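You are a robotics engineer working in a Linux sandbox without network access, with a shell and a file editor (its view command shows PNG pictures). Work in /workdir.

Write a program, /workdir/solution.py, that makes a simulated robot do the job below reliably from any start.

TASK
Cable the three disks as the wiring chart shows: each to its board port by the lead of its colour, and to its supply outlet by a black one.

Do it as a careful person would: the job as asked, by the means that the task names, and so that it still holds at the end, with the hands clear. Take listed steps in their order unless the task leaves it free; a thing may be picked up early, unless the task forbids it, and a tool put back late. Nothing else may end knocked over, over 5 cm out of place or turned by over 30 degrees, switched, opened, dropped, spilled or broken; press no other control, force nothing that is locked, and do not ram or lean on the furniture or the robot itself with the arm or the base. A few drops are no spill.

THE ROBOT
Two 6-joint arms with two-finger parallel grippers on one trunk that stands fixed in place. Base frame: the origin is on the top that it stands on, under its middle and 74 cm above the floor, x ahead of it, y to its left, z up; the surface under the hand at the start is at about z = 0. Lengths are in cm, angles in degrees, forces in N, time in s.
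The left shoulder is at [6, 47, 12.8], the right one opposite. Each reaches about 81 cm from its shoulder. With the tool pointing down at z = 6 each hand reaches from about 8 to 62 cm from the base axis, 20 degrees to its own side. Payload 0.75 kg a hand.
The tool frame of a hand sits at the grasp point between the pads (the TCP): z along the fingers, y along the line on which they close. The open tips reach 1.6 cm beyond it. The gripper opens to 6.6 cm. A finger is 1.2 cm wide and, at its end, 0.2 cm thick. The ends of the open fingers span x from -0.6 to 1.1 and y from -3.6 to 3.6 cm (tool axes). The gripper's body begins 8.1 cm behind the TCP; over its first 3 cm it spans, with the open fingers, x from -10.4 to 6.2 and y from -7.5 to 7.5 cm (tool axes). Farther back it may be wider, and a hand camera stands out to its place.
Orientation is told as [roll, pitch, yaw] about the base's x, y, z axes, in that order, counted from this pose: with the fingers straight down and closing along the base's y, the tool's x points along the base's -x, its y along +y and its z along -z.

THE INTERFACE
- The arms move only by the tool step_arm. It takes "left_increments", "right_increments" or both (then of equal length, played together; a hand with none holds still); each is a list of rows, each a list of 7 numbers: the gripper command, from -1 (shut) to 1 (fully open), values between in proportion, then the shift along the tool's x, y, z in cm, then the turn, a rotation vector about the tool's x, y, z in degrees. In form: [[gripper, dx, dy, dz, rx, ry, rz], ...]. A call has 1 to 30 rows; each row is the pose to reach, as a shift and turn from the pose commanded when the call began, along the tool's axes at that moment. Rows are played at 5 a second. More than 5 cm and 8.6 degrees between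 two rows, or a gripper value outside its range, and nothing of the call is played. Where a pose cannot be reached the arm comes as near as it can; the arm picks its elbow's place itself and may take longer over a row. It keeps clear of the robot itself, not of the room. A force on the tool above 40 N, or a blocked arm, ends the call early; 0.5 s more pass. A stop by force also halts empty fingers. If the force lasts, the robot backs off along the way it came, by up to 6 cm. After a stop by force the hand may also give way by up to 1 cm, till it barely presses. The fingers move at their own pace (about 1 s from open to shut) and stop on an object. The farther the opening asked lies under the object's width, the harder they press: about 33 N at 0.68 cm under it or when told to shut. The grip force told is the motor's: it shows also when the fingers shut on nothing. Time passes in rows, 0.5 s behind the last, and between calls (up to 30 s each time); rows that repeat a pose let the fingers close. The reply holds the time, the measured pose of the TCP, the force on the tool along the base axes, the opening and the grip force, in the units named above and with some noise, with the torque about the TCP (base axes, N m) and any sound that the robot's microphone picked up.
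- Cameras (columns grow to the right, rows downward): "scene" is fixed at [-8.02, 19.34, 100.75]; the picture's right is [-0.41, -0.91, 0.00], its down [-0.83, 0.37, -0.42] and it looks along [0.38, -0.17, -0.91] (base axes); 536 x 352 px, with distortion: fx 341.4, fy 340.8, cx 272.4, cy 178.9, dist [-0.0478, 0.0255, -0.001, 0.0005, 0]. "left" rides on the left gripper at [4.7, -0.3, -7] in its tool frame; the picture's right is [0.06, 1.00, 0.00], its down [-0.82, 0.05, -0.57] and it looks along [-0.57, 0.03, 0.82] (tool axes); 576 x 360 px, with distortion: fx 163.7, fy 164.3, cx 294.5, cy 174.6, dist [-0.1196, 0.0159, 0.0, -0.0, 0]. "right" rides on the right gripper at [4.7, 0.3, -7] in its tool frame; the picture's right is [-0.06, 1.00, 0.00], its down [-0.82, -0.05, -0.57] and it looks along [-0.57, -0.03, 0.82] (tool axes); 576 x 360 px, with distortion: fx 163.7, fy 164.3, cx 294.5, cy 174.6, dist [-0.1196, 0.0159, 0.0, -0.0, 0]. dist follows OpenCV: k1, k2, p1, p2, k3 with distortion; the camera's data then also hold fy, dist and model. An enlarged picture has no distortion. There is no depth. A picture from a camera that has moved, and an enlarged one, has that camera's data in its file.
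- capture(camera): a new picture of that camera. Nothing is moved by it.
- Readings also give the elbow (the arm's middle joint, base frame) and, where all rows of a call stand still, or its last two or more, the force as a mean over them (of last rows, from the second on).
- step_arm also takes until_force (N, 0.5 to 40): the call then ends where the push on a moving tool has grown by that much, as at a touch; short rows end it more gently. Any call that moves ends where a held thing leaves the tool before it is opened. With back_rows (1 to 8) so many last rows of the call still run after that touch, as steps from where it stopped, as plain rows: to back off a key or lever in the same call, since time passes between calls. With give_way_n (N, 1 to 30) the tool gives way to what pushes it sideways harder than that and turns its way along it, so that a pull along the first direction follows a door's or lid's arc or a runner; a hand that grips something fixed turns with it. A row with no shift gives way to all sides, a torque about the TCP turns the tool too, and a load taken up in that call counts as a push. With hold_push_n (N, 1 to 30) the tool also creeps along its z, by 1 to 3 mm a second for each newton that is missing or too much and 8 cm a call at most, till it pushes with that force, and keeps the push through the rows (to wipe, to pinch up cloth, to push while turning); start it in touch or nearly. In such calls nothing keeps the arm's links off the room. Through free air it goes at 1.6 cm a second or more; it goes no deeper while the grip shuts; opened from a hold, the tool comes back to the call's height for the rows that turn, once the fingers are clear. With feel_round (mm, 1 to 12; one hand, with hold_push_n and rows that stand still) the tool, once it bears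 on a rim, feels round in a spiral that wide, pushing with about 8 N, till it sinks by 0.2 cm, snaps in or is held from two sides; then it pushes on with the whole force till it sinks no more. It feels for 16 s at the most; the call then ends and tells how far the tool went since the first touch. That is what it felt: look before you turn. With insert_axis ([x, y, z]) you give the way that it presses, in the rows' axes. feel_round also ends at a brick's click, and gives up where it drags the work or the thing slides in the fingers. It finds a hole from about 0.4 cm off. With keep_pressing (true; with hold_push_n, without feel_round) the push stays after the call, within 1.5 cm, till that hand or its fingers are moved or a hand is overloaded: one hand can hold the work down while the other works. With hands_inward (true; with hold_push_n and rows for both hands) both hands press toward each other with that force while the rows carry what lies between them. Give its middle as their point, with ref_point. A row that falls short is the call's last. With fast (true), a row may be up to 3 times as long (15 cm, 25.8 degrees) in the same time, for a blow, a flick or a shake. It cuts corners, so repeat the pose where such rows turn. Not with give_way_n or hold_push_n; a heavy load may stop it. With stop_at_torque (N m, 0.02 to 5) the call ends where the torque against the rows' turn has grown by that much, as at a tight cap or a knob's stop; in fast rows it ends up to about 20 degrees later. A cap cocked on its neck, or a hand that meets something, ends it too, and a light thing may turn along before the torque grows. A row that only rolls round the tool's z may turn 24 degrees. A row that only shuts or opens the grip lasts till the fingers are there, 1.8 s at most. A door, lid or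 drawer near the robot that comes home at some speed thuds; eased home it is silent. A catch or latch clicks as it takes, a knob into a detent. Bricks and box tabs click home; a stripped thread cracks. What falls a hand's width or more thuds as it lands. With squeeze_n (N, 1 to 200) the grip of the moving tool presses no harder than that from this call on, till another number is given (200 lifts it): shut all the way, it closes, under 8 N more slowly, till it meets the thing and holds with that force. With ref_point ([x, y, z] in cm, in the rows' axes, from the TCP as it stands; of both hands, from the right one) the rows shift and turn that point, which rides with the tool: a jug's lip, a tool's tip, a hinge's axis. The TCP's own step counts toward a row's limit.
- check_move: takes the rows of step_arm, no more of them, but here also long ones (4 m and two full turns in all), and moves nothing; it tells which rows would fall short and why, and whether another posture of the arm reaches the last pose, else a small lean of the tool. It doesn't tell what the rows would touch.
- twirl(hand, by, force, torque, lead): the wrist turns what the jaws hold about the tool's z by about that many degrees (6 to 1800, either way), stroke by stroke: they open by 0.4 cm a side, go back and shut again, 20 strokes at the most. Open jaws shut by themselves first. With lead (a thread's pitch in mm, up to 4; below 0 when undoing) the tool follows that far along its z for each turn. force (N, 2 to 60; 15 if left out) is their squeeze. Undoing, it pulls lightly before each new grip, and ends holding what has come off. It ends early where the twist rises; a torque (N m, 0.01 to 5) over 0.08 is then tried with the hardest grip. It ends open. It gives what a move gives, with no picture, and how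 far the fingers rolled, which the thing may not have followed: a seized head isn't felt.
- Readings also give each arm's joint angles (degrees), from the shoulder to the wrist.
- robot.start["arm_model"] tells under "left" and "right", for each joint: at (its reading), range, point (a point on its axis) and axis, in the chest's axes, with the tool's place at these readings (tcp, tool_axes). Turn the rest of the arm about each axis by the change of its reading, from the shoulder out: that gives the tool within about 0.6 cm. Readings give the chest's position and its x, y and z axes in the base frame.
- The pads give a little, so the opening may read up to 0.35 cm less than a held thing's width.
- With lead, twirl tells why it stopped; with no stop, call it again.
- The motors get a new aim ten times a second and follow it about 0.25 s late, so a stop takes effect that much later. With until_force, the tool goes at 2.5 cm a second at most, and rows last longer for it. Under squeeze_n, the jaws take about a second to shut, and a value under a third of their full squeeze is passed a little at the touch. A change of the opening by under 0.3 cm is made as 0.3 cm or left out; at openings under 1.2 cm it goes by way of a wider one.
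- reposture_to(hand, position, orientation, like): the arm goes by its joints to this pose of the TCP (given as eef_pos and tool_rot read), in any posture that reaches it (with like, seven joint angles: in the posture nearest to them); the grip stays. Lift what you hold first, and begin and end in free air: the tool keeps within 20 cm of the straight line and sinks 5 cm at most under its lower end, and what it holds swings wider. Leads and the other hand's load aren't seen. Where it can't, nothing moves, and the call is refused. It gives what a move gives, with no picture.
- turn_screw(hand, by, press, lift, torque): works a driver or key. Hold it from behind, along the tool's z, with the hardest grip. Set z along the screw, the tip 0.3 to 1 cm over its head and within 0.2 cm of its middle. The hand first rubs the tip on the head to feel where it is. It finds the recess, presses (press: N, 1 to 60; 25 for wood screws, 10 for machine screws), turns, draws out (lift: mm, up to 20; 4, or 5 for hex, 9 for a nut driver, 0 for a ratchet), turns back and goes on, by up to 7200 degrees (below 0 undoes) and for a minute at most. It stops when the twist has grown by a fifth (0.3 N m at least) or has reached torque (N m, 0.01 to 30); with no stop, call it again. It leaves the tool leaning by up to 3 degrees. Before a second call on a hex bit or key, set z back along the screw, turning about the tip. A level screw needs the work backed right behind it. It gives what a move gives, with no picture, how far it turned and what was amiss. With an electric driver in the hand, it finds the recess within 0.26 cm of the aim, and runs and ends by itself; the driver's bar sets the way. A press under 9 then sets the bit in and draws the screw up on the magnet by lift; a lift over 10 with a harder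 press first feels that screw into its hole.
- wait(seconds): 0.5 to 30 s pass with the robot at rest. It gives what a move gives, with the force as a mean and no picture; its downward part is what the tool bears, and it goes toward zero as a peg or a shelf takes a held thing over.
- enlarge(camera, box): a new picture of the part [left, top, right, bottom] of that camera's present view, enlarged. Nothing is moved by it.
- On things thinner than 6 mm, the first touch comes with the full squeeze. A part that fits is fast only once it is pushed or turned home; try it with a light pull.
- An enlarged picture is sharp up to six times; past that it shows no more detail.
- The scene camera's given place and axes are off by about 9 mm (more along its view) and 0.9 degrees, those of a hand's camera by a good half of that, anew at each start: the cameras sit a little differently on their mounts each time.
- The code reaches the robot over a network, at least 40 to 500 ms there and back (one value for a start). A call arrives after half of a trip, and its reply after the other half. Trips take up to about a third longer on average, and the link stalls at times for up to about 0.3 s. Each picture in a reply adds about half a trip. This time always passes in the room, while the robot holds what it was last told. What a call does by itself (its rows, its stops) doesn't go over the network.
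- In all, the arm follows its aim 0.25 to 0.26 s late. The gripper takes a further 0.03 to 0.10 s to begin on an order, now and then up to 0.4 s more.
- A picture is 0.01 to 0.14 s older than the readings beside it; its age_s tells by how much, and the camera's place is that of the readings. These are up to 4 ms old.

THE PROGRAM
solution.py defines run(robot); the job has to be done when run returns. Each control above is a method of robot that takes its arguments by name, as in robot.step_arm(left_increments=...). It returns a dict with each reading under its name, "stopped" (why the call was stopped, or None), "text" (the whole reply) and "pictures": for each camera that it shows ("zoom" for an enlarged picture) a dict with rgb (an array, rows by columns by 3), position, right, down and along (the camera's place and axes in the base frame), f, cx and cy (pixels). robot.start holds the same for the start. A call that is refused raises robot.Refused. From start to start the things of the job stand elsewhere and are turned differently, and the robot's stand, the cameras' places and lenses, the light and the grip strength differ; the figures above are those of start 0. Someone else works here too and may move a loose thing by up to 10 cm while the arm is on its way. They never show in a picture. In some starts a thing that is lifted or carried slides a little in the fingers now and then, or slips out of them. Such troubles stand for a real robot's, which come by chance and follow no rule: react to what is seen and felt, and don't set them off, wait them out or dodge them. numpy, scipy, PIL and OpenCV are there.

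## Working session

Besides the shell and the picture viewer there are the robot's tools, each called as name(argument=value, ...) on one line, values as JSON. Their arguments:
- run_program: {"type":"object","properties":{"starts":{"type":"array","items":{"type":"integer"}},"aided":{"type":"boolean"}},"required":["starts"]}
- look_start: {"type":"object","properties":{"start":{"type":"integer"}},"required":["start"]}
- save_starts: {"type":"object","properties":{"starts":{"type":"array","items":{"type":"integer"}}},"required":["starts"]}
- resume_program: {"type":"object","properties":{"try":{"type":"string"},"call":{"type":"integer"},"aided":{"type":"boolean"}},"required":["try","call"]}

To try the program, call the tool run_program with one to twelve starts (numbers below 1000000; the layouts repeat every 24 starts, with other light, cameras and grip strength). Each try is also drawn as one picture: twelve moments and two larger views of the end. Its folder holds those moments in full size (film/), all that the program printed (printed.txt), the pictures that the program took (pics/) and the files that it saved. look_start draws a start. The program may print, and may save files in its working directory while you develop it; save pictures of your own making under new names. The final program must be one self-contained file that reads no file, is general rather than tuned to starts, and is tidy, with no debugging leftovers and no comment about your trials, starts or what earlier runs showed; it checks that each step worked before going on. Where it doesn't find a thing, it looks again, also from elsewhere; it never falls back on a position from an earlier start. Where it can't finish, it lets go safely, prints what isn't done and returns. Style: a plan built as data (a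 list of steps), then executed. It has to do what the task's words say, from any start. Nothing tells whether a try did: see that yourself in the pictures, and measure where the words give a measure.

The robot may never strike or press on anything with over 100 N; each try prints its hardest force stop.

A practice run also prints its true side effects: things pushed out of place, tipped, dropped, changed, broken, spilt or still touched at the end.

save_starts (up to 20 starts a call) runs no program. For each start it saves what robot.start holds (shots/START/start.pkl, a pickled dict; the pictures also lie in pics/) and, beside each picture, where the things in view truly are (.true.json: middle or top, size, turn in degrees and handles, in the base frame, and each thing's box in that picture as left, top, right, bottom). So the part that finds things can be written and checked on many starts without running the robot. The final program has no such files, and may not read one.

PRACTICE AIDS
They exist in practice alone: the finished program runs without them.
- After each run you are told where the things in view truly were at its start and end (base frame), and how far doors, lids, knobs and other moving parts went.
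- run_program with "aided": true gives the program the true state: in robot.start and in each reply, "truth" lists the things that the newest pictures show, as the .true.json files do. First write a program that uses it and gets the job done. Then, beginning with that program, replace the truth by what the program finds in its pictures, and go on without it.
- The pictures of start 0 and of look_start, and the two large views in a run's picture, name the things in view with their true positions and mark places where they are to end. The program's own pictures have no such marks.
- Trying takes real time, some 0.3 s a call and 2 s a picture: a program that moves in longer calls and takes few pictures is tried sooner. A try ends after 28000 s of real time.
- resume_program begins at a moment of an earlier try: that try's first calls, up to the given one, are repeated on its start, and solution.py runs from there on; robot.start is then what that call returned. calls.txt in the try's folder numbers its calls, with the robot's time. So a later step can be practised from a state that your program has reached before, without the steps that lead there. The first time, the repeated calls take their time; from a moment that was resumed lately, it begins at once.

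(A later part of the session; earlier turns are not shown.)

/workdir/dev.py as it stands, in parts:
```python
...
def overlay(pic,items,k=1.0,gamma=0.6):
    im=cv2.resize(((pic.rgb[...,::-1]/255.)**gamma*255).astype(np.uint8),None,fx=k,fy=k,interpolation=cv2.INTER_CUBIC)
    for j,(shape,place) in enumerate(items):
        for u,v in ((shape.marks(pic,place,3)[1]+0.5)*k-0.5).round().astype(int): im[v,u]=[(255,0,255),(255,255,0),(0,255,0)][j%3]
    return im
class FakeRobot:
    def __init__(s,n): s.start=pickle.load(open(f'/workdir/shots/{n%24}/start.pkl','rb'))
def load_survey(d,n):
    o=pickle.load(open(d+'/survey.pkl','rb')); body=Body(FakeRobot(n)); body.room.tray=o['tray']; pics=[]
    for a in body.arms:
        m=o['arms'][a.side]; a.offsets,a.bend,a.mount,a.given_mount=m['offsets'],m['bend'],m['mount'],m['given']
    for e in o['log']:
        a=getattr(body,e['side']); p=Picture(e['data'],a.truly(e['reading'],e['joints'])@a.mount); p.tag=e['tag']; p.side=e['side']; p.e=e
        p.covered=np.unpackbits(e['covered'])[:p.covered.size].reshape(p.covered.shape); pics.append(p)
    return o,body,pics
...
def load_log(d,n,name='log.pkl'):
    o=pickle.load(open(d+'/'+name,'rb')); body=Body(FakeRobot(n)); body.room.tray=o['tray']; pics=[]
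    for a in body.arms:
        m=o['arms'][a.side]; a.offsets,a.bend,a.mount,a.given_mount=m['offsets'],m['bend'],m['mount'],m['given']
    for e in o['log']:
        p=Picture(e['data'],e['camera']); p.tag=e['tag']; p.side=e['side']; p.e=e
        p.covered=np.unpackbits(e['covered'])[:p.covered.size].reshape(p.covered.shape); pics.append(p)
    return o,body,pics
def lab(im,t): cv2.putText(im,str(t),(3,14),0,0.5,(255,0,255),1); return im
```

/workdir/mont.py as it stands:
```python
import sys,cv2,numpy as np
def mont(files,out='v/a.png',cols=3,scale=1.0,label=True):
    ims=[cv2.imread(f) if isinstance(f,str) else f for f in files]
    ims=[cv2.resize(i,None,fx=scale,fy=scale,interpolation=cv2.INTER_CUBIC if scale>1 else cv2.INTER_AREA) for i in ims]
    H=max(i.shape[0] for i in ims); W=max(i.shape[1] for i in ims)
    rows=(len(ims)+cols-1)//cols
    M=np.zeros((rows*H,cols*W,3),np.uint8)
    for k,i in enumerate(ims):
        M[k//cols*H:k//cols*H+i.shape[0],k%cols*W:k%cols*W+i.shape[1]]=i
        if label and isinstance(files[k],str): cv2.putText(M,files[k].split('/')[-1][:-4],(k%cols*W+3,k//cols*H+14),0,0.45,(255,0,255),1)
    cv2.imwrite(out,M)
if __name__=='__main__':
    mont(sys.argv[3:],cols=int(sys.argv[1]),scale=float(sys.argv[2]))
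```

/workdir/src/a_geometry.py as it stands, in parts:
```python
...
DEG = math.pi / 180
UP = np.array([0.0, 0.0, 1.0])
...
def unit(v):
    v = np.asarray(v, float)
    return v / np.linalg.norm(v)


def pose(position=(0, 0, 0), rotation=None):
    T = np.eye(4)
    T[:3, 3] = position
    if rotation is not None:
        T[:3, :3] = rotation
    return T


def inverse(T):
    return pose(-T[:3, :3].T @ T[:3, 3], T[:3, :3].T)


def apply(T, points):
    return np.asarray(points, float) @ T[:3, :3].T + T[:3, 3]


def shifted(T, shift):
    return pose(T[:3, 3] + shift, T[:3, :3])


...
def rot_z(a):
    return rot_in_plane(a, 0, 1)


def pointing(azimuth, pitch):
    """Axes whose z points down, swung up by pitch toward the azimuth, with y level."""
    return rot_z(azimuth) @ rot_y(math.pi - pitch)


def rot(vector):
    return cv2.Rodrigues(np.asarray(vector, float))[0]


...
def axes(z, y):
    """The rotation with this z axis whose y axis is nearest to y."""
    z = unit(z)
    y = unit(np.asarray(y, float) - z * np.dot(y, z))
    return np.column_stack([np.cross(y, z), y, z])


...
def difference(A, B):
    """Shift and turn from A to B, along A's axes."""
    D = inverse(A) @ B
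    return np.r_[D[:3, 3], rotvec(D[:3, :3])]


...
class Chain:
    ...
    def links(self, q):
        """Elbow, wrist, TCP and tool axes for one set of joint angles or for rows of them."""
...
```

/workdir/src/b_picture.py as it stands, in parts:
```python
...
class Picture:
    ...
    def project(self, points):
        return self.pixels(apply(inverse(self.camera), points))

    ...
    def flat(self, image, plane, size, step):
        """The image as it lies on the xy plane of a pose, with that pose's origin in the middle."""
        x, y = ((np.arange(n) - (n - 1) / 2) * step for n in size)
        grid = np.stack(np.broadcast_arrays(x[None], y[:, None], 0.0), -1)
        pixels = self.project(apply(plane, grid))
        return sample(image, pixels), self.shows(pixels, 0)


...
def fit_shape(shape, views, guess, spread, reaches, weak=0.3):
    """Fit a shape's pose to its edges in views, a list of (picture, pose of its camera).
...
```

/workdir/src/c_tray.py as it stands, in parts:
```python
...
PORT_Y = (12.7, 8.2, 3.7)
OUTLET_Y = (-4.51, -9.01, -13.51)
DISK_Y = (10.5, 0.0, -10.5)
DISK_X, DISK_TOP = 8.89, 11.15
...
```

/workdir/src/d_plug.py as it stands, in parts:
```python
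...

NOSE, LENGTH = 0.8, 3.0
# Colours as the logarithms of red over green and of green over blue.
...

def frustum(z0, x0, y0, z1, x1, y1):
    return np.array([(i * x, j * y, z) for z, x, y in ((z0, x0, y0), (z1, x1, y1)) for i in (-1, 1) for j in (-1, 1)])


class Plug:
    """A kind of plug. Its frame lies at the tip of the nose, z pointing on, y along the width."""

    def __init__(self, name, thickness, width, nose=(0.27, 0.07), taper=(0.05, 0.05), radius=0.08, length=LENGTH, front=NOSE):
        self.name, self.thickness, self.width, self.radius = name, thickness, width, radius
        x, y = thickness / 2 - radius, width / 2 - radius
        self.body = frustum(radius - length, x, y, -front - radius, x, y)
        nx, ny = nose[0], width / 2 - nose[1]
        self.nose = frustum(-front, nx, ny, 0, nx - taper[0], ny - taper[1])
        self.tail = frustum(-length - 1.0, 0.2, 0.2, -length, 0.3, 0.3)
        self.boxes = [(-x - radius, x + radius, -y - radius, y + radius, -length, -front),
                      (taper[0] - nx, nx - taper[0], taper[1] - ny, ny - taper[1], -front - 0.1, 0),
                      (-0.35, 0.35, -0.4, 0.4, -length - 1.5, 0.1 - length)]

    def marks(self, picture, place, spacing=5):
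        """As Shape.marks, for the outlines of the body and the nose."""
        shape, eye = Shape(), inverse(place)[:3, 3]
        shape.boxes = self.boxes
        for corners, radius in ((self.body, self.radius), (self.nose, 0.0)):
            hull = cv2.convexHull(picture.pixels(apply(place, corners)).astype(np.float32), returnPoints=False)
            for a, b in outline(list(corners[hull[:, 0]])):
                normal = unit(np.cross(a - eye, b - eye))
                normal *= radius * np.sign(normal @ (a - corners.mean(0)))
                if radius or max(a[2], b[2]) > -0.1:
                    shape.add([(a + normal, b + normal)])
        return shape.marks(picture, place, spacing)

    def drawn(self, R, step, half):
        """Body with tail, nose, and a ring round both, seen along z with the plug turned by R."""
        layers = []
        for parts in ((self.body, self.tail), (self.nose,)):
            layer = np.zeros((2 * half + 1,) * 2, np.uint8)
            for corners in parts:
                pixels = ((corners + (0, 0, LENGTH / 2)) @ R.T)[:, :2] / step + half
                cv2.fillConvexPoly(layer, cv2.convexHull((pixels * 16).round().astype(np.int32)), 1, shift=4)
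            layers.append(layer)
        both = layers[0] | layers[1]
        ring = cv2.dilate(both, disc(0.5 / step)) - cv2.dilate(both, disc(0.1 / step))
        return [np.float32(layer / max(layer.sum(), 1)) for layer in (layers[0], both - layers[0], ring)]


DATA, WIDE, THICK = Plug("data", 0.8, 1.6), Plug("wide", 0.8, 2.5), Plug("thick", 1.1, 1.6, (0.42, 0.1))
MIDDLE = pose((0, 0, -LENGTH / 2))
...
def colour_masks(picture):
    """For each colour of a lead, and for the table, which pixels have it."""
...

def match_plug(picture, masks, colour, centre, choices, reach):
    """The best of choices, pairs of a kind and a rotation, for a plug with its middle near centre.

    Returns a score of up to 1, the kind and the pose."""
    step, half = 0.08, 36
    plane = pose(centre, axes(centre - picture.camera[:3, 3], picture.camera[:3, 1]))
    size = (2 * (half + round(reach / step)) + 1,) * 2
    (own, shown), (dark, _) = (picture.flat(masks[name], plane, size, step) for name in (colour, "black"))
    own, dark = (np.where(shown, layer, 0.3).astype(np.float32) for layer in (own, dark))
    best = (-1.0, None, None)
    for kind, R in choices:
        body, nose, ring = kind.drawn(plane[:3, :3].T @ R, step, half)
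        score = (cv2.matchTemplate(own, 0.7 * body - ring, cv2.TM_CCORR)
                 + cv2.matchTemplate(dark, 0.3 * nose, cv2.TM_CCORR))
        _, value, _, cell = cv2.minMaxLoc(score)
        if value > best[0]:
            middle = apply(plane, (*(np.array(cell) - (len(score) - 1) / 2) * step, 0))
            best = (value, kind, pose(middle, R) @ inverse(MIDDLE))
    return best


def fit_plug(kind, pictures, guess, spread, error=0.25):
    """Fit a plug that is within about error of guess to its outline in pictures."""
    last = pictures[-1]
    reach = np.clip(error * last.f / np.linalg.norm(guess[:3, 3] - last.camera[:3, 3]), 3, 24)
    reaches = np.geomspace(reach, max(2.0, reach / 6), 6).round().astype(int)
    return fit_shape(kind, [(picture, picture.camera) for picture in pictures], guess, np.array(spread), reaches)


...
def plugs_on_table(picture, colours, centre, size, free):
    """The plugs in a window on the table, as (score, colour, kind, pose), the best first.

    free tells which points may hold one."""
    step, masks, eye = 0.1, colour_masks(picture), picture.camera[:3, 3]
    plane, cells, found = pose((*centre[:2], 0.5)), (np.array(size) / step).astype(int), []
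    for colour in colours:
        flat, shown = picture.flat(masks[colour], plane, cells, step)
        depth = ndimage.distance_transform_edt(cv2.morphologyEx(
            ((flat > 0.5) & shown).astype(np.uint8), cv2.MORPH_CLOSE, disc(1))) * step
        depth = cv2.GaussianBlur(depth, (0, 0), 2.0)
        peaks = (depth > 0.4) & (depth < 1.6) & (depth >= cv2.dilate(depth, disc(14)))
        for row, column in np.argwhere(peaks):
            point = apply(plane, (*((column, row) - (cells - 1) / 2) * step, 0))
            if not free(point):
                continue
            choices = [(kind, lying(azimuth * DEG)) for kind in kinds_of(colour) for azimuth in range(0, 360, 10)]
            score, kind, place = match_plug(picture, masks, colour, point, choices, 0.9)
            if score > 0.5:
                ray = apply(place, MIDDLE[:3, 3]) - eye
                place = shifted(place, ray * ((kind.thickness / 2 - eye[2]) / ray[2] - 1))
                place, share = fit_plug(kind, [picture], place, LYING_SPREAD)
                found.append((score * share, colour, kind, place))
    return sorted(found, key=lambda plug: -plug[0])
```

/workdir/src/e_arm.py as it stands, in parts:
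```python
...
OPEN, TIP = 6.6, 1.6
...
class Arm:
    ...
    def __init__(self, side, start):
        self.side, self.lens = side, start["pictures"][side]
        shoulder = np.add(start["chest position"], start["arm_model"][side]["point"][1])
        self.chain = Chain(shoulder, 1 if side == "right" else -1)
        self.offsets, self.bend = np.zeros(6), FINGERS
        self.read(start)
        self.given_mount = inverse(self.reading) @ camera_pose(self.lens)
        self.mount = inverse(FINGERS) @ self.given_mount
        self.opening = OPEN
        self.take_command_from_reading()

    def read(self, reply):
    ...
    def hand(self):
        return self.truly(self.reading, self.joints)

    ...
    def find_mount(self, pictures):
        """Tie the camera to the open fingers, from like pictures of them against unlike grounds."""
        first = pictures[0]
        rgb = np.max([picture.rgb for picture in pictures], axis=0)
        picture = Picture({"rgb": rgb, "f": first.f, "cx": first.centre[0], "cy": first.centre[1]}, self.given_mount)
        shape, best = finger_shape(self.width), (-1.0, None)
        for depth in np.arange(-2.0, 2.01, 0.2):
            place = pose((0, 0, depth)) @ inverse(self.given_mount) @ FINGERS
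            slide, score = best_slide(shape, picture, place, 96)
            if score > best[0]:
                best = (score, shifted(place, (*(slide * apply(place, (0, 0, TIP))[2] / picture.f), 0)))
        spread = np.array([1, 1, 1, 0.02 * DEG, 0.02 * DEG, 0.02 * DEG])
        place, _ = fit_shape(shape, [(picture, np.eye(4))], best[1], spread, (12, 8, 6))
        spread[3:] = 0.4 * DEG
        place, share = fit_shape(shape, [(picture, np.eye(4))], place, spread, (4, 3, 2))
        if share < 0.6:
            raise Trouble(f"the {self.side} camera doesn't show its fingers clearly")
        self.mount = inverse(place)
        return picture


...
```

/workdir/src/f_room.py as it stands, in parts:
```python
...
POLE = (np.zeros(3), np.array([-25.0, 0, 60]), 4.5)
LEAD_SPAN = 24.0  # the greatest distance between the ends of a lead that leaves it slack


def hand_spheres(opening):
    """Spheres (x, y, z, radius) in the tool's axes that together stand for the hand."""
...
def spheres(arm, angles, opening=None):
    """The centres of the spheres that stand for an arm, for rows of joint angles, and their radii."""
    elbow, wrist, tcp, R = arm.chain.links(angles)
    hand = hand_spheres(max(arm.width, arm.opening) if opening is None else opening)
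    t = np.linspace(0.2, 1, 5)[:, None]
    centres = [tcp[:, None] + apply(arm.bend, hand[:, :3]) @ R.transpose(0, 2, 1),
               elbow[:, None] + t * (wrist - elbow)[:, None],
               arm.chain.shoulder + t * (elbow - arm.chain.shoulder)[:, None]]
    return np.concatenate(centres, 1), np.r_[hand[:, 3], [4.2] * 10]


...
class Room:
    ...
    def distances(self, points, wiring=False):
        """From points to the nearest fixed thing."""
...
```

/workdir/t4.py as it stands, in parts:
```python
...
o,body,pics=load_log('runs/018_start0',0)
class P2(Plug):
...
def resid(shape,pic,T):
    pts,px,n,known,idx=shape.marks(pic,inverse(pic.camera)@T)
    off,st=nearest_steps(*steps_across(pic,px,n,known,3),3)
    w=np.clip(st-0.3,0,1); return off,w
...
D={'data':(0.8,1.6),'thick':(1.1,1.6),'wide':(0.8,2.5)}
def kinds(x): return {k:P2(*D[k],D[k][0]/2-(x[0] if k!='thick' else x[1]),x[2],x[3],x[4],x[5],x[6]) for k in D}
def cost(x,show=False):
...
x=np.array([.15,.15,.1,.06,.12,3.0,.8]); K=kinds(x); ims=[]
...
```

View /workdir/v/a.png

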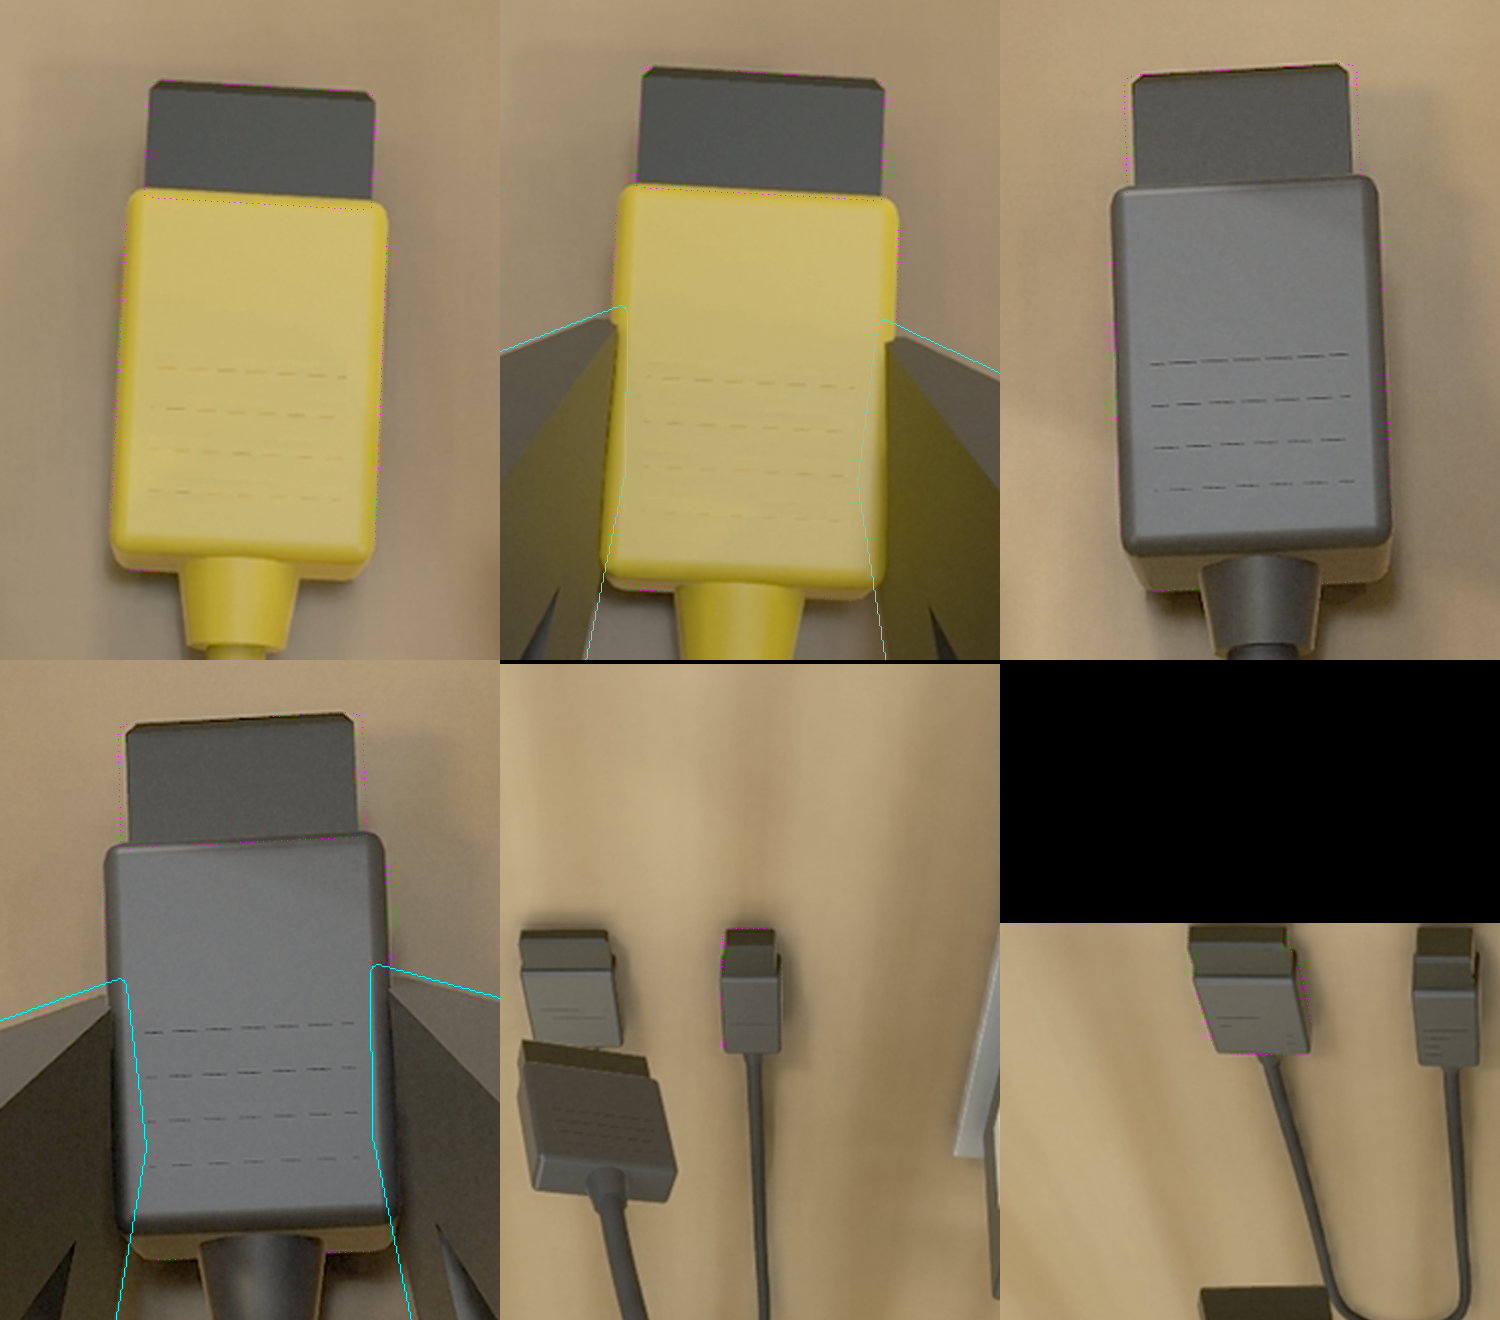

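```bash
cd /workdir && python3 - <<'EOF'
s=open('t3.py').read()
s=s[:s.index('def kinds(x)')]
s+='''
def cost(k,x,show=False):
    K=P2(*D[k],x[0],x[1],x[2],x[3],x[4],x[5]); tot=[]
    for kk,i,T in I:
        if kk!=k: continue
        T,sh=fit_shape(K,[(pics[i],pics[i].camera)],T,np.array([.5,.5,.5,.2,.05,.03]),(5,3,2,2))
        off,w=resid(K,pics[i],T); c=(w*np.minimum(np.abs(off),1.5)).sum()/w.sum(); tot.append(c)
        if show: print(k,i,round(c,2),round(sh,2),T[:3,3],T[2,:3]/DEG)
    return np.mean(tot)
for k in D:
  for r in (0.1,0.15):
    best=min((cost(k,[nx,ny,.06,r,3,.8]),nx,ny) for nx in D[k][0]/2-np.arange(0.04,0.26,0.03) for ny in np.arange(0.04,0.18,0.015))
    print(k,r,np.round(best,3).tolist())
    if r==0.1: cost(k,[best[1],best[2],.06,r,3,.8],True)
'''
open('t4.py','w').write(s)
EOF
time python3 t4.py
```

```text
[('data', 1), ('data', 2), ('data', 3), ('data', 4), ('data', 5), ('thick', 15), ('thick', 16), ('thick', 17), ('thick', 18), ('thick', 19), ('data', 7), ('data', 9), ('data', 9), ('data', 11), ('data', 11), ('thick', 21), ('wide', 23), ('thick', 23), ('wide', 25), ('thick', 25)]
data 0.1 [0.364, 0.18, 0.04]
data 1 0.36 0.79 [31.55 16.85  0.42] [57.28 -0.15 -1.31]
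data 2 0.21 0.8 [31.58 16.9   0.42] [57.27 -0.31 -1.75]
data 3 0.24 0.78 [31.58 16.94  0.36] [57.25  0.01 -2.17]
data 4 0.32 0.64 [31.54 16.99  0.5 ] [57.18 -0.11 -3.65]
data 5 0.16 0.74 [31.3  17.16  9.96] [57.22  0.27 -2.84]
data 7 0.47 0.83 [11.62  5.06  0.35] [57.29  0.06 -0.43]
data 9 0.48 0.85 [11.52  5.46  0.36] [57.3  -0.09 -0.02]
data 9 0.48 0.72 [16.21  6.55  0.36] [57.3  -0.18  0.03]
data 11 0.31 0.84 [16.21  6.44  0.38] [57.3   0.06 -0.11]
data 11 0.61 0.81 [11.51  5.37  0.36] [57.3  -0.06 -0.08]
data 0.15 [0.366, 0.27, 0.04]
thick 0.1 [0.316, 0.42, 0.145]
thick 15 0.3 0.92 [ 33.52 -27.81   0.28] [57.28 -0.11 -1.33]
thick 16 0.25 0.95 [ 33.5  -27.8    0.27] [57.28 -0.25 -1.2 ]
thick 17 0.28 0.98 [ 33.55 -27.81   0.37] [57.28  0.24 -1.17]
thick 18 0.2 0.98 [ 33.66 -27.78   0.37] [57.28  0.03 -1.5 ]
thick 19 0.14 0.98 [ 33.36 -27.98  10.01] [57.26 -0.47 -1.99]
thick 21 0.38 0.89 [ 16.86 -15.35   0.47] [57.29 -0.42  0.47]
thick 23 0.55 0.86 [ 16.94 -15.21   0.46] [57.29 -0.71  0.41]
thick 25 0.43 0.91 [ 16.93 -15.25   0.44] [57.29 -0.49  0.65]
thick 0.15 [0.296, 0.42, 0.04]
wide 0.1 [0.266, 0.27, 0.145]
wide 23 0.31 0.94 [ 12.15 -15.52   0.39] [57.3  -0.02  0.28]
wide 25 0.22 0.97 [ 12.13 -15.55   0.39] [57.29 -0.06  0.76]
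wide 0.15 [0.358, 0.3, 0.145]
real	0m44.487s
user	0m43.697s
sys	0m0.282s
```

```bash
cd /workdir && sed -i 's|c=(w\*np.minimum(np.abs(off),1.5)).sum()/w.sum(); tot.append(c)|c=np.where(w>0,np.minimum(np.abs(off),1.5),1.5).mean(); tot.append(c)|' t4.py && time python3 t4.py
```

```text
[('data', 1), ('data', 2), ('data', 3), ('data', 4), ('data', 5), ('thick', 15), ('thick', 16), ('thick', 17), ('thick', 18), ('thick', 19), ('data', 7), ('data', 9), ('data', 9), ('data', 11), ('data', 11), ('thick', 21), ('wide', 23), ('thick', 23), ('wide', 25), ('thick', 25)]
data 0.1 [0.445, 0.18, 0.085]
data 1 0.3 0.95 [31.55 16.84  0.4 ] [57.28 -0.21 -1.36]
data 2 0.33 0.94 [31.57 16.89  0.4 ] [57.26 -0.36 -1.85]
data 3 0.35 0.9 [31.58 16.93  0.34] [57.25 -0.1  -2.19]
data 4 0.25 0.98 [31.49 16.93  0.33] [57.24 -0.17 -2.52]
data 5 0.2 0.98 [31.29 17.16  9.95] [57.22  0.55 -2.9 ]
data 7 0.53 0.89 [11.57  5.05  0.34] [57.29  0.02 -0.44]
data 9 0.56 0.79 [11.47  5.46  0.35] [57.3  -0.11 -0.04]
data 9 0.73 0.6 [16.26  6.64  0.29] [57.29 -0.31  0.1 ]
data 11 0.49 0.83 [16.26  6.46  0.38] [57.3   0.07 -0.06]
data 11 0.69 0.77 [11.45  5.35  0.37] [57.3  -0.09 -0.13]
data 0.15 [0.387, 0.33, 0.1]
thick 0.1 [0.325, 0.42, 0.145]
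thick 15 0.33 0.92 [ 33.52 -27.81   0.28] [57.28 -0.11 -1.33]
thick 16 0.26 0.95 [ 33.5  -27.8    0.27] [57.28 -0.25 -1.2 ]
thick 17 0.29 0.98 [ 33.55 -27.81   0.37] [57.28  0.24 -1.17]
thick 18 0.2 0.98 [ 33.66 -27.78   0.37] [57.28  0.03 -1.5 ]
thick 19 0.14 0.98 [ 33.36 -27.98  10.01] [57.26 -0.47 -1.99]
thick 21 0.39 0.89 [ 16.86 -15.35   0.47] [57.29 -0.42  0.47]
thick 23 0.55 0.86 [ 16.94 -15.21   0.46] [57.29 -0.71  0.41]
thick 25 0.44 0.91 [ 16.93 -15.25   0.44] [57.29 -0.49  0.65]
thick 0.15 [0.302, 0.42, 0.145]
wide 0.1 [0.318, 0.27, 0.145]
wide 23 0.38 0.94 [ 12.15 -15.52   0.39] [57.3  -0.02  0.28]
wide 25 0.26 0.97 [ 12.13 -15.55   0.39] [57.29 -0.06  0.76]
wide 0.15 [0.364, 0.36, 0.055]
real	0m45.607s
user	0m44.438s
sys	0m0.289s
```

```bash
cd /workdir && python3 - <<'EOF'
s=open('src/d_plug.py').read()
a=s.index('    def __init__(self, name, thickness'); b=s.index('    def marks(self, picture, place, spacing=5)')
s=s[:a]+'''    def __init__(self, name, thickness, width, nose_thickness, nose_width):
        self.name, self.thickness, self.width = name, thickness, width
        x, y, nx, ny = thickness / 2, width / 2, nose_thickness / 2, nose_width / 2
        self.body = corners_of((ROUND - x, x - ROUND, ROUND - y, y - ROUND, ROUND - LENGTH, -NOSE - ROUND))
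        self.nose = np.vstack([corners_of((-nx, nx, -ny, ny, -NOSE, -BEVEL)),
                               corners_of((BEVEL - nx, nx - BEVEL, BEVEL - ny, ny - BEVEL, -BEVEL, 0))])
        self.tail = corners_of((-0.25, 0.25, -0.25, 0.25, -LENGTH - 1, -LENGTH))
        self.boxes = [(-x, x, -y, y, -LENGTH, -NOSE), (BEVEL - nx, nx - BEVEL, BEVEL - ny, ny - BEVEL, -NOSE - 0.1, 0),
                      (-0.35, 0.35, -0.4, 0.4, -LENGTH - 1.5, 0.1 - LENGTH)]

'''+s[b:]
s=s.replace("NOSE, LENGTH = 0.8, 3.0","NOSE, LENGTH, ROUND, BEVEL = 0.8, 3.0, 0.13, 0.06")
a=s.index('def frustum'); b=s.index('class Plug')
s=s[:a]+'''def corners_of(box):
    return np.array(list(itertools.product(box[:2], box[2:4], box[4:])), float)


'''+s[b:]
s=s.replace("((self.body, self.radius), (self.nose, 0.0))","((self.body, ROUND), (self.nose, 0.0))")
s=s.replace('''        for parts in ((self.body, self.tail), (self.nose,)):
''','''        for parts in ((self.body + np.sign(self.body - self.body.mean(0)) * ROUND * 0.7, self.tail), (self.nose,)):
''')
s=s.replace('''DATA, WIDE, THICK = Plug("data", 0.8, 1.6), Plug("wide", 0.8, 2.5), Plug("thick", 1.1, 1.6, (0.42, 0.1))''',
'''DATA = Plug("data", 0.8, 1.6, 0.56, 1.4)
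WIDE = Plug("wide", 0.8, 2.5, 0.56, 2.24)
THICK = Plug("thick", 1.1, 1.6, 0.84, 1.3)''')
a=s.index('def match_plug'); b=s.index('def fit_plug')
s=s[:a]+'''def match_plug(views, colour, points, choices):
    """The best of choices, pairs of a kind and a rotation, for a plug with its middle at one of points.

    views are pairs of a picture and its masks. Returns a score of up to 1, the kind and the pose."""
    step, half, centre = 0.08, 36, points.mean(0)
    scores = np.zeros((len(choices), len(points)), np.float32)
    for picture, masks in views:
        eye = picture.camera[:3, 3]
        plane = pose(centre, axes(centre - eye, picture.camera[:3, 1]))
        local = (points - eye) @ plane[:3, :3]
        cells = (local[:, :2] / local[:, 2:] * np.linalg.norm(centre - eye) / step).round().astype(int)
        reach = np.abs(cells).max()
        (own, shown), (dark, _) = (picture.flat(masks[name], plane, (2 * (half + reach) + 1,) * 2, step)
                                   for name in (colour, "black"))
        own, dark = (np.where(shown, layer, 0.3).astype(np.float32) for layer in (own, dark))
        for row, (kind, R) in zip(scores, choices):
            body, nose, ring = kind.drawn(plane[:3, :3].T @ R, step, half)
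            score = (cv2.matchTemplate(own, 0.7 * body - ring, cv2.TM_CCORR)
                     + cv2.matchTemplate(dark, 0.3 * nose, cv2.TM_CCORR))
            row += score[cells[:, 1] + reach, cells[:, 0] + reach] / len(views)
    choice, point = np.unravel_index(scores.argmax(), scores.shape)
    kind, R = choices[choice]
    return float(scores.max()), kind, pose(points[point], R) @ inverse(MIDDLE)


def grid(centre, reaches, step):
    return np.stack(np.meshgrid(*(np.arange(-reach, reach + 1e-6, step) for reach in reaches)), -1).reshape(-1, 3) + centre


def middle_of(place):
    return apply(place, MIDDLE[:3, 3])


'''+s[b:]
a=s.index("            score, kind, place = match_plug(picture, masks"); b=s.index("                place, share = fit_plug(kind, [picture], place, LYING")
s=s[:a]+'''            score, kind, place = match_plug([(picture, masks)], colour, grid(point, (0.9, 0.9, 0), 0.1), choices)
            if score > 0.5:
                ray = middle_of(place) - eye
                place = shifted(place, ray * ((kind.thickness / 2 - eye[2]) / ray[2] - 1))
'''+s[b:]
s=s.rstrip('\n')+'''


HANGING_SPREAD = (0.5, 0.5, 0.5, 8 * DEG, 8 * DEG, 12 * DEG)


def hanging_plug(pictures, colour, kind, middle, reach):
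    """The score and the pose of a plug that hangs within reach of middle, from pictures from unlike sides."""
    views = [(picture, colour_masks(picture)) for picture in pictures]
    R = pointing(0, 0)
    for points, tilts, turns in ((grid(0, (reach, reach, 0.7 * reach), reach / 20), (-16, 0, 16), range(0, 180, 30)),
                                 (grid(0, (0.8, 0.8, 0.8), 0.16), (-12, 0, 12), range(-45, 46, 15)),
                                 (grid(0, (0.3, 0.3, 0.3), 0.1), (-5, 0, 5), (-8, 0, 8))):
        choices = [(kind, R @ rot(np.array([a, b, 0]) * DEG) @ rot_z(turn * DEG))
                   for a in tilts for b in tilts for turn in turns]
        score, _, place = match_plug(views, colour, points + middle, choices)
        middle, R = middle_of(place), place[:3, :3]
    place, share = fit_plug(kind, pictures, place, HANGING_SPREAD, 0.2)
    return score * share, place


'''
open('src/d_plug.py','w').write(s)
EOF
cat > t4.py <<'EOF'
from dev import *
o,body,pics=load_log('runs/018_start0',0); ims=[]
for ids,colour,kind in (((7,9),'yellow',DATA),((21,23),'black',WIDE)):
    t=time.time(); sc,T=hanging_plug([pics[i] for i in ids],colour,kind,pics[ids[0]].e['guess'],5); print(sc,middle_of(T),T[:3,:3],time.time()-t)
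    T2,sh=fit_plug(kind,[pics[i] for i in (*ids,ids[1]+2)],T,HANGING_SPREAD,0.2); print(sh,middle_of(T2),T2[:3,2],difference(T,T2)/[1,1,1,DEG,DEG,DEG])
    for i in (*ids,ids[1]+2):
        im=overlay(pics[i],[(kind,inverse(pics[i].camera)@T2)],2.0); u,v=(pics[i].project(middle_of(T2))*2).astype(int)
        im=cv2.copyMakeBorder(im,400,400,400,400,0); ims.append(im[v+400-170:v+400+170,u+400-170:u+400+170])
mont(ims,cols=3)
EOF
python3 t4.py
```

```text
0.6372912411994123 [16.96 -0.51 11.76] [[-0.1   0.99 -0.04]
 [ 0.99  0.1  -0.01]
 [-0.01 -0.04 -1.  ]] 0.8215889930725098
0.8636363636363636 [16.96 -0.49 11.74] [-0.05  0.   -1.  ] [0.04 0.   0.03 0.02 1.02 0.87]
0.42769744396209713 [ 14.36 -10.28  12.94] [[ 0.21  0.95 -0.24]
 [ 0.96 -0.24 -0.11]
 [-0.17 -0.2  -0.96]] 0.7295937538146973
0.6643356643356644 [ 14.36 -10.26  12.96] [-0.24 -0.12 -0.96] [ 0.01 -0.01 -0.02 -0.07 -0.43 -0.25]
```

View /workdir/v/a.png

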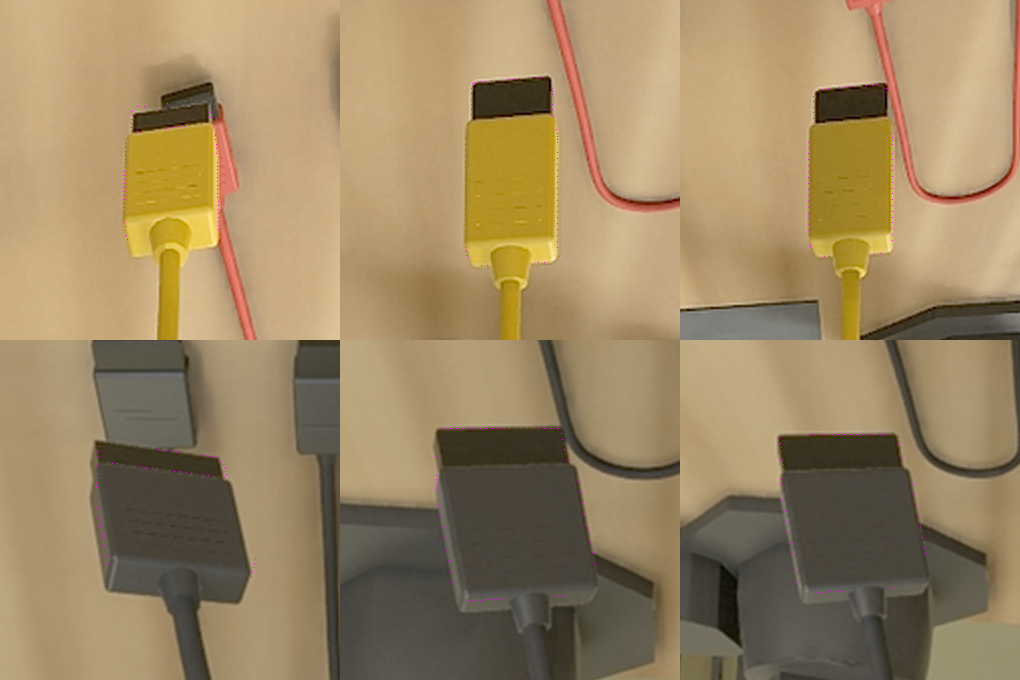

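```bash
cd /workdir && cat > src/i_lead.py <<'EOF'
# ---------------------------------------------------------------- leads

CABLE = 28.0  # from the back of one plug to the back of the other
STUB = 3.0  # how far a cable runs on straight from a plug or from the fingers
CLAMPED = 4.5  # from the back of a plug to where its cable is clamped
PAST_THE_HAND = unit((1, 0, -1))  # a cable that leaves a hand this way winds round it


def seat(x, y, top):
    """The pose in the tray's frame of a plug that is home in the socket with its mouth here."""
    return pose((x, y, top - NOSE), pointing(0, 0))


class End:
    """One end of a lead.

    Its state is lying, hanging, seated, held (so that it can be put in), lifted (held otherwise) or
    clamped (held by the cable). place is the plug's pose in the hand of the arm that has it, if any."""

    def __init__(self, name, kind, socket):
        self.name, self.kind, self.socket = name, kind, socket
        self.become("lying")

    def become(self, state, arm=None, place=None):
        self.state, self.arm, self.place = state, arm, place
        if arm is not None:
            arm.load = apply(place, (0, 0, -1))

    @property
    def plug(self):
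        return self.place if self.arm is None else self.arm.hand @ self.place

    @property
    def used(self):
        """The length of cable between the plug and the anchor."""
        return STUB + CLAMPED * (self.state == "clamped")

    def anchor(self, paths):
        """The point from which the cable runs free, at each row of paths."""
        point = apply(self.place, (0, 0, -LENGTH - self.used))
        if self.arm is None:
            return point[None]
        _, _, tcp, R = self.arm.chain.links(np.atleast_2d(paths.get(self.arm, self.arm.aim)))
        return tcp + R @ apply(self.arm.bend, point)


class Lead:
    """A lead, with its end for the disk first."""

    def __init__(self, room, colour, ends):
        self.room, self.colour, self.ends = room, colour, ends

    def other(self, end):
        return self.ends[end is self.ends[0]]

    def slack(self, paths):
        """How far the lead is, at each row of paths, from being taut, caught or wound round a hand."""
        margins = [np.full(len(next(iter(paths.values()))), 9.0)]
        fixed = [end for end in self.ends if end.arm or end.state == "seated"]
        if len(fixed) == 2:
            a, b = (end.anchor(paths) for end in fixed)
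            span = np.linalg.norm(b - a, axis=1)
            margins.append(CABLE - 2 - fixed[0].used - fixed[1].used - span)
            for end, away in zip(fixed, (b - a, a - b)):
                if end.arm in paths:
                    R = end.arm.chain.links(paths[end.arm])[3]
                    margins.append(12 * (0.55 - (R @ PAST_THE_HAND * away).sum(1) / span))
            for arm in set(paths) - {end.arm for end in fixed}:
                centres, radii = spheres(arm, paths[arm])
                line = a[:, None] + np.linspace(0, 1, 9)[:, None] * (b - a)[:, None]
                margins.append((np.linalg.norm(centres[:, None] - line[:, :, None], axis=3) - radii).min((1, 2)) - 1.5)
        elif fixed and fixed[0].arm:
            bottom = fixed[0].anchor(paths) - UP * (CABLE + LENGTH - fixed[0].used)
            margins.append(self.room.distances(np.maximum(bottom, (-99, -99, 4)), True) - 4)
        return np.min(np.broadcast_arrays(*margins), axis=0)


def leads_for(room, wiring):
    """The six leads for wiring, which tells each disk's colour, board port and supply outlet."""
    leads = []
    for disk, (colour, port, outlet) in wiring.items():
        y = DISK_Y[disk - 1]
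        leads.append(Lead(room, colour, (
            End(f"the data socket of disk {disk}", DATA, seat(DISK_X, y + 1.8, 11.99)),
            End(f"board port {port}", DATA, seat(0, PORT_Y[port - 1], 2.65)))))
        leads.append(Lead(room, "black", (
            End(f"the power socket of disk {disk}", WIDE, seat(DISK_X, y - 1.4, 11.99)),
            End(f"supply outlet {outlet}", THICK, seat(-2.05, OUTLET_Y[outlet - 1], 7.96)))))
    return leads


EOF
python3 - <<'EOF'
s=open('/workdir/src/e_arm.py').read()
s=s.replace("        self.opening = OPEN\n        self.take","        self.opening, self.load = OPEN, np.zeros(3)\n        self.take")
s=s.replace("        self.mount = inverse(place)\n        return picture\n","        self.mount = inverse(place)\n")
open('/workdir/src/e_arm.py','w').write(s)
s=open('/workdir/src/f_room.py').read()
s=s.replace("LEAD_SPAN = 24.0  # the greatest distance between the ends of a lead that leaves it slack\n","")
s=s.replace("    hand = hand_spheres(max(arm.width, arm.opening) if opening is None else opening)\n","    hand = np.vstack([hand_spheres(max(arm.width, arm.opening) if opening is None else opening), (*arm.load, 0.3)])\n")
open('/workdir/src/f_room.py','w').write(s)
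EOF
cat > t4.py <<'EOF'
from dev import *
ims=[]
for n in (5,8,16,21):
    o,body,pics=load_survey(f'runs/017_start{n}',n)
    for p in pics:
        if p.tag=='chart': ims.append(lab(p.rgb[...,::-1].copy(),n))
print(len(ims)); mont(ims[:6],cols=3,scale=0.9)
for n in range(24):
    T=json.load(open(glob.glob(f'shots/{n}/pics/*scene*.true.json')[0] if glob.glob(f'shots/{n}/pics/*scene*.true.json') else glob.glob(f'shots/{n}/*scene*.true.json')[0]))
    if n==0: print(type(T),[t['name'] for t in (T if isinstance(T,list) else T['things'])])
EOF
python3 t4.py
```

```text
8
<class 'dict'> ['red data lead', 'red data plug', 'red data plug', 'black power lead', 'black power plug', 'black power plug', 'yellow data lead', 'yellow data plug', 'yellow data plug', 'black power lead', 'black power plug', 'black power plug', 'blue data lead', 'blue data plug', 'blue data plug', 'black power lead']
```

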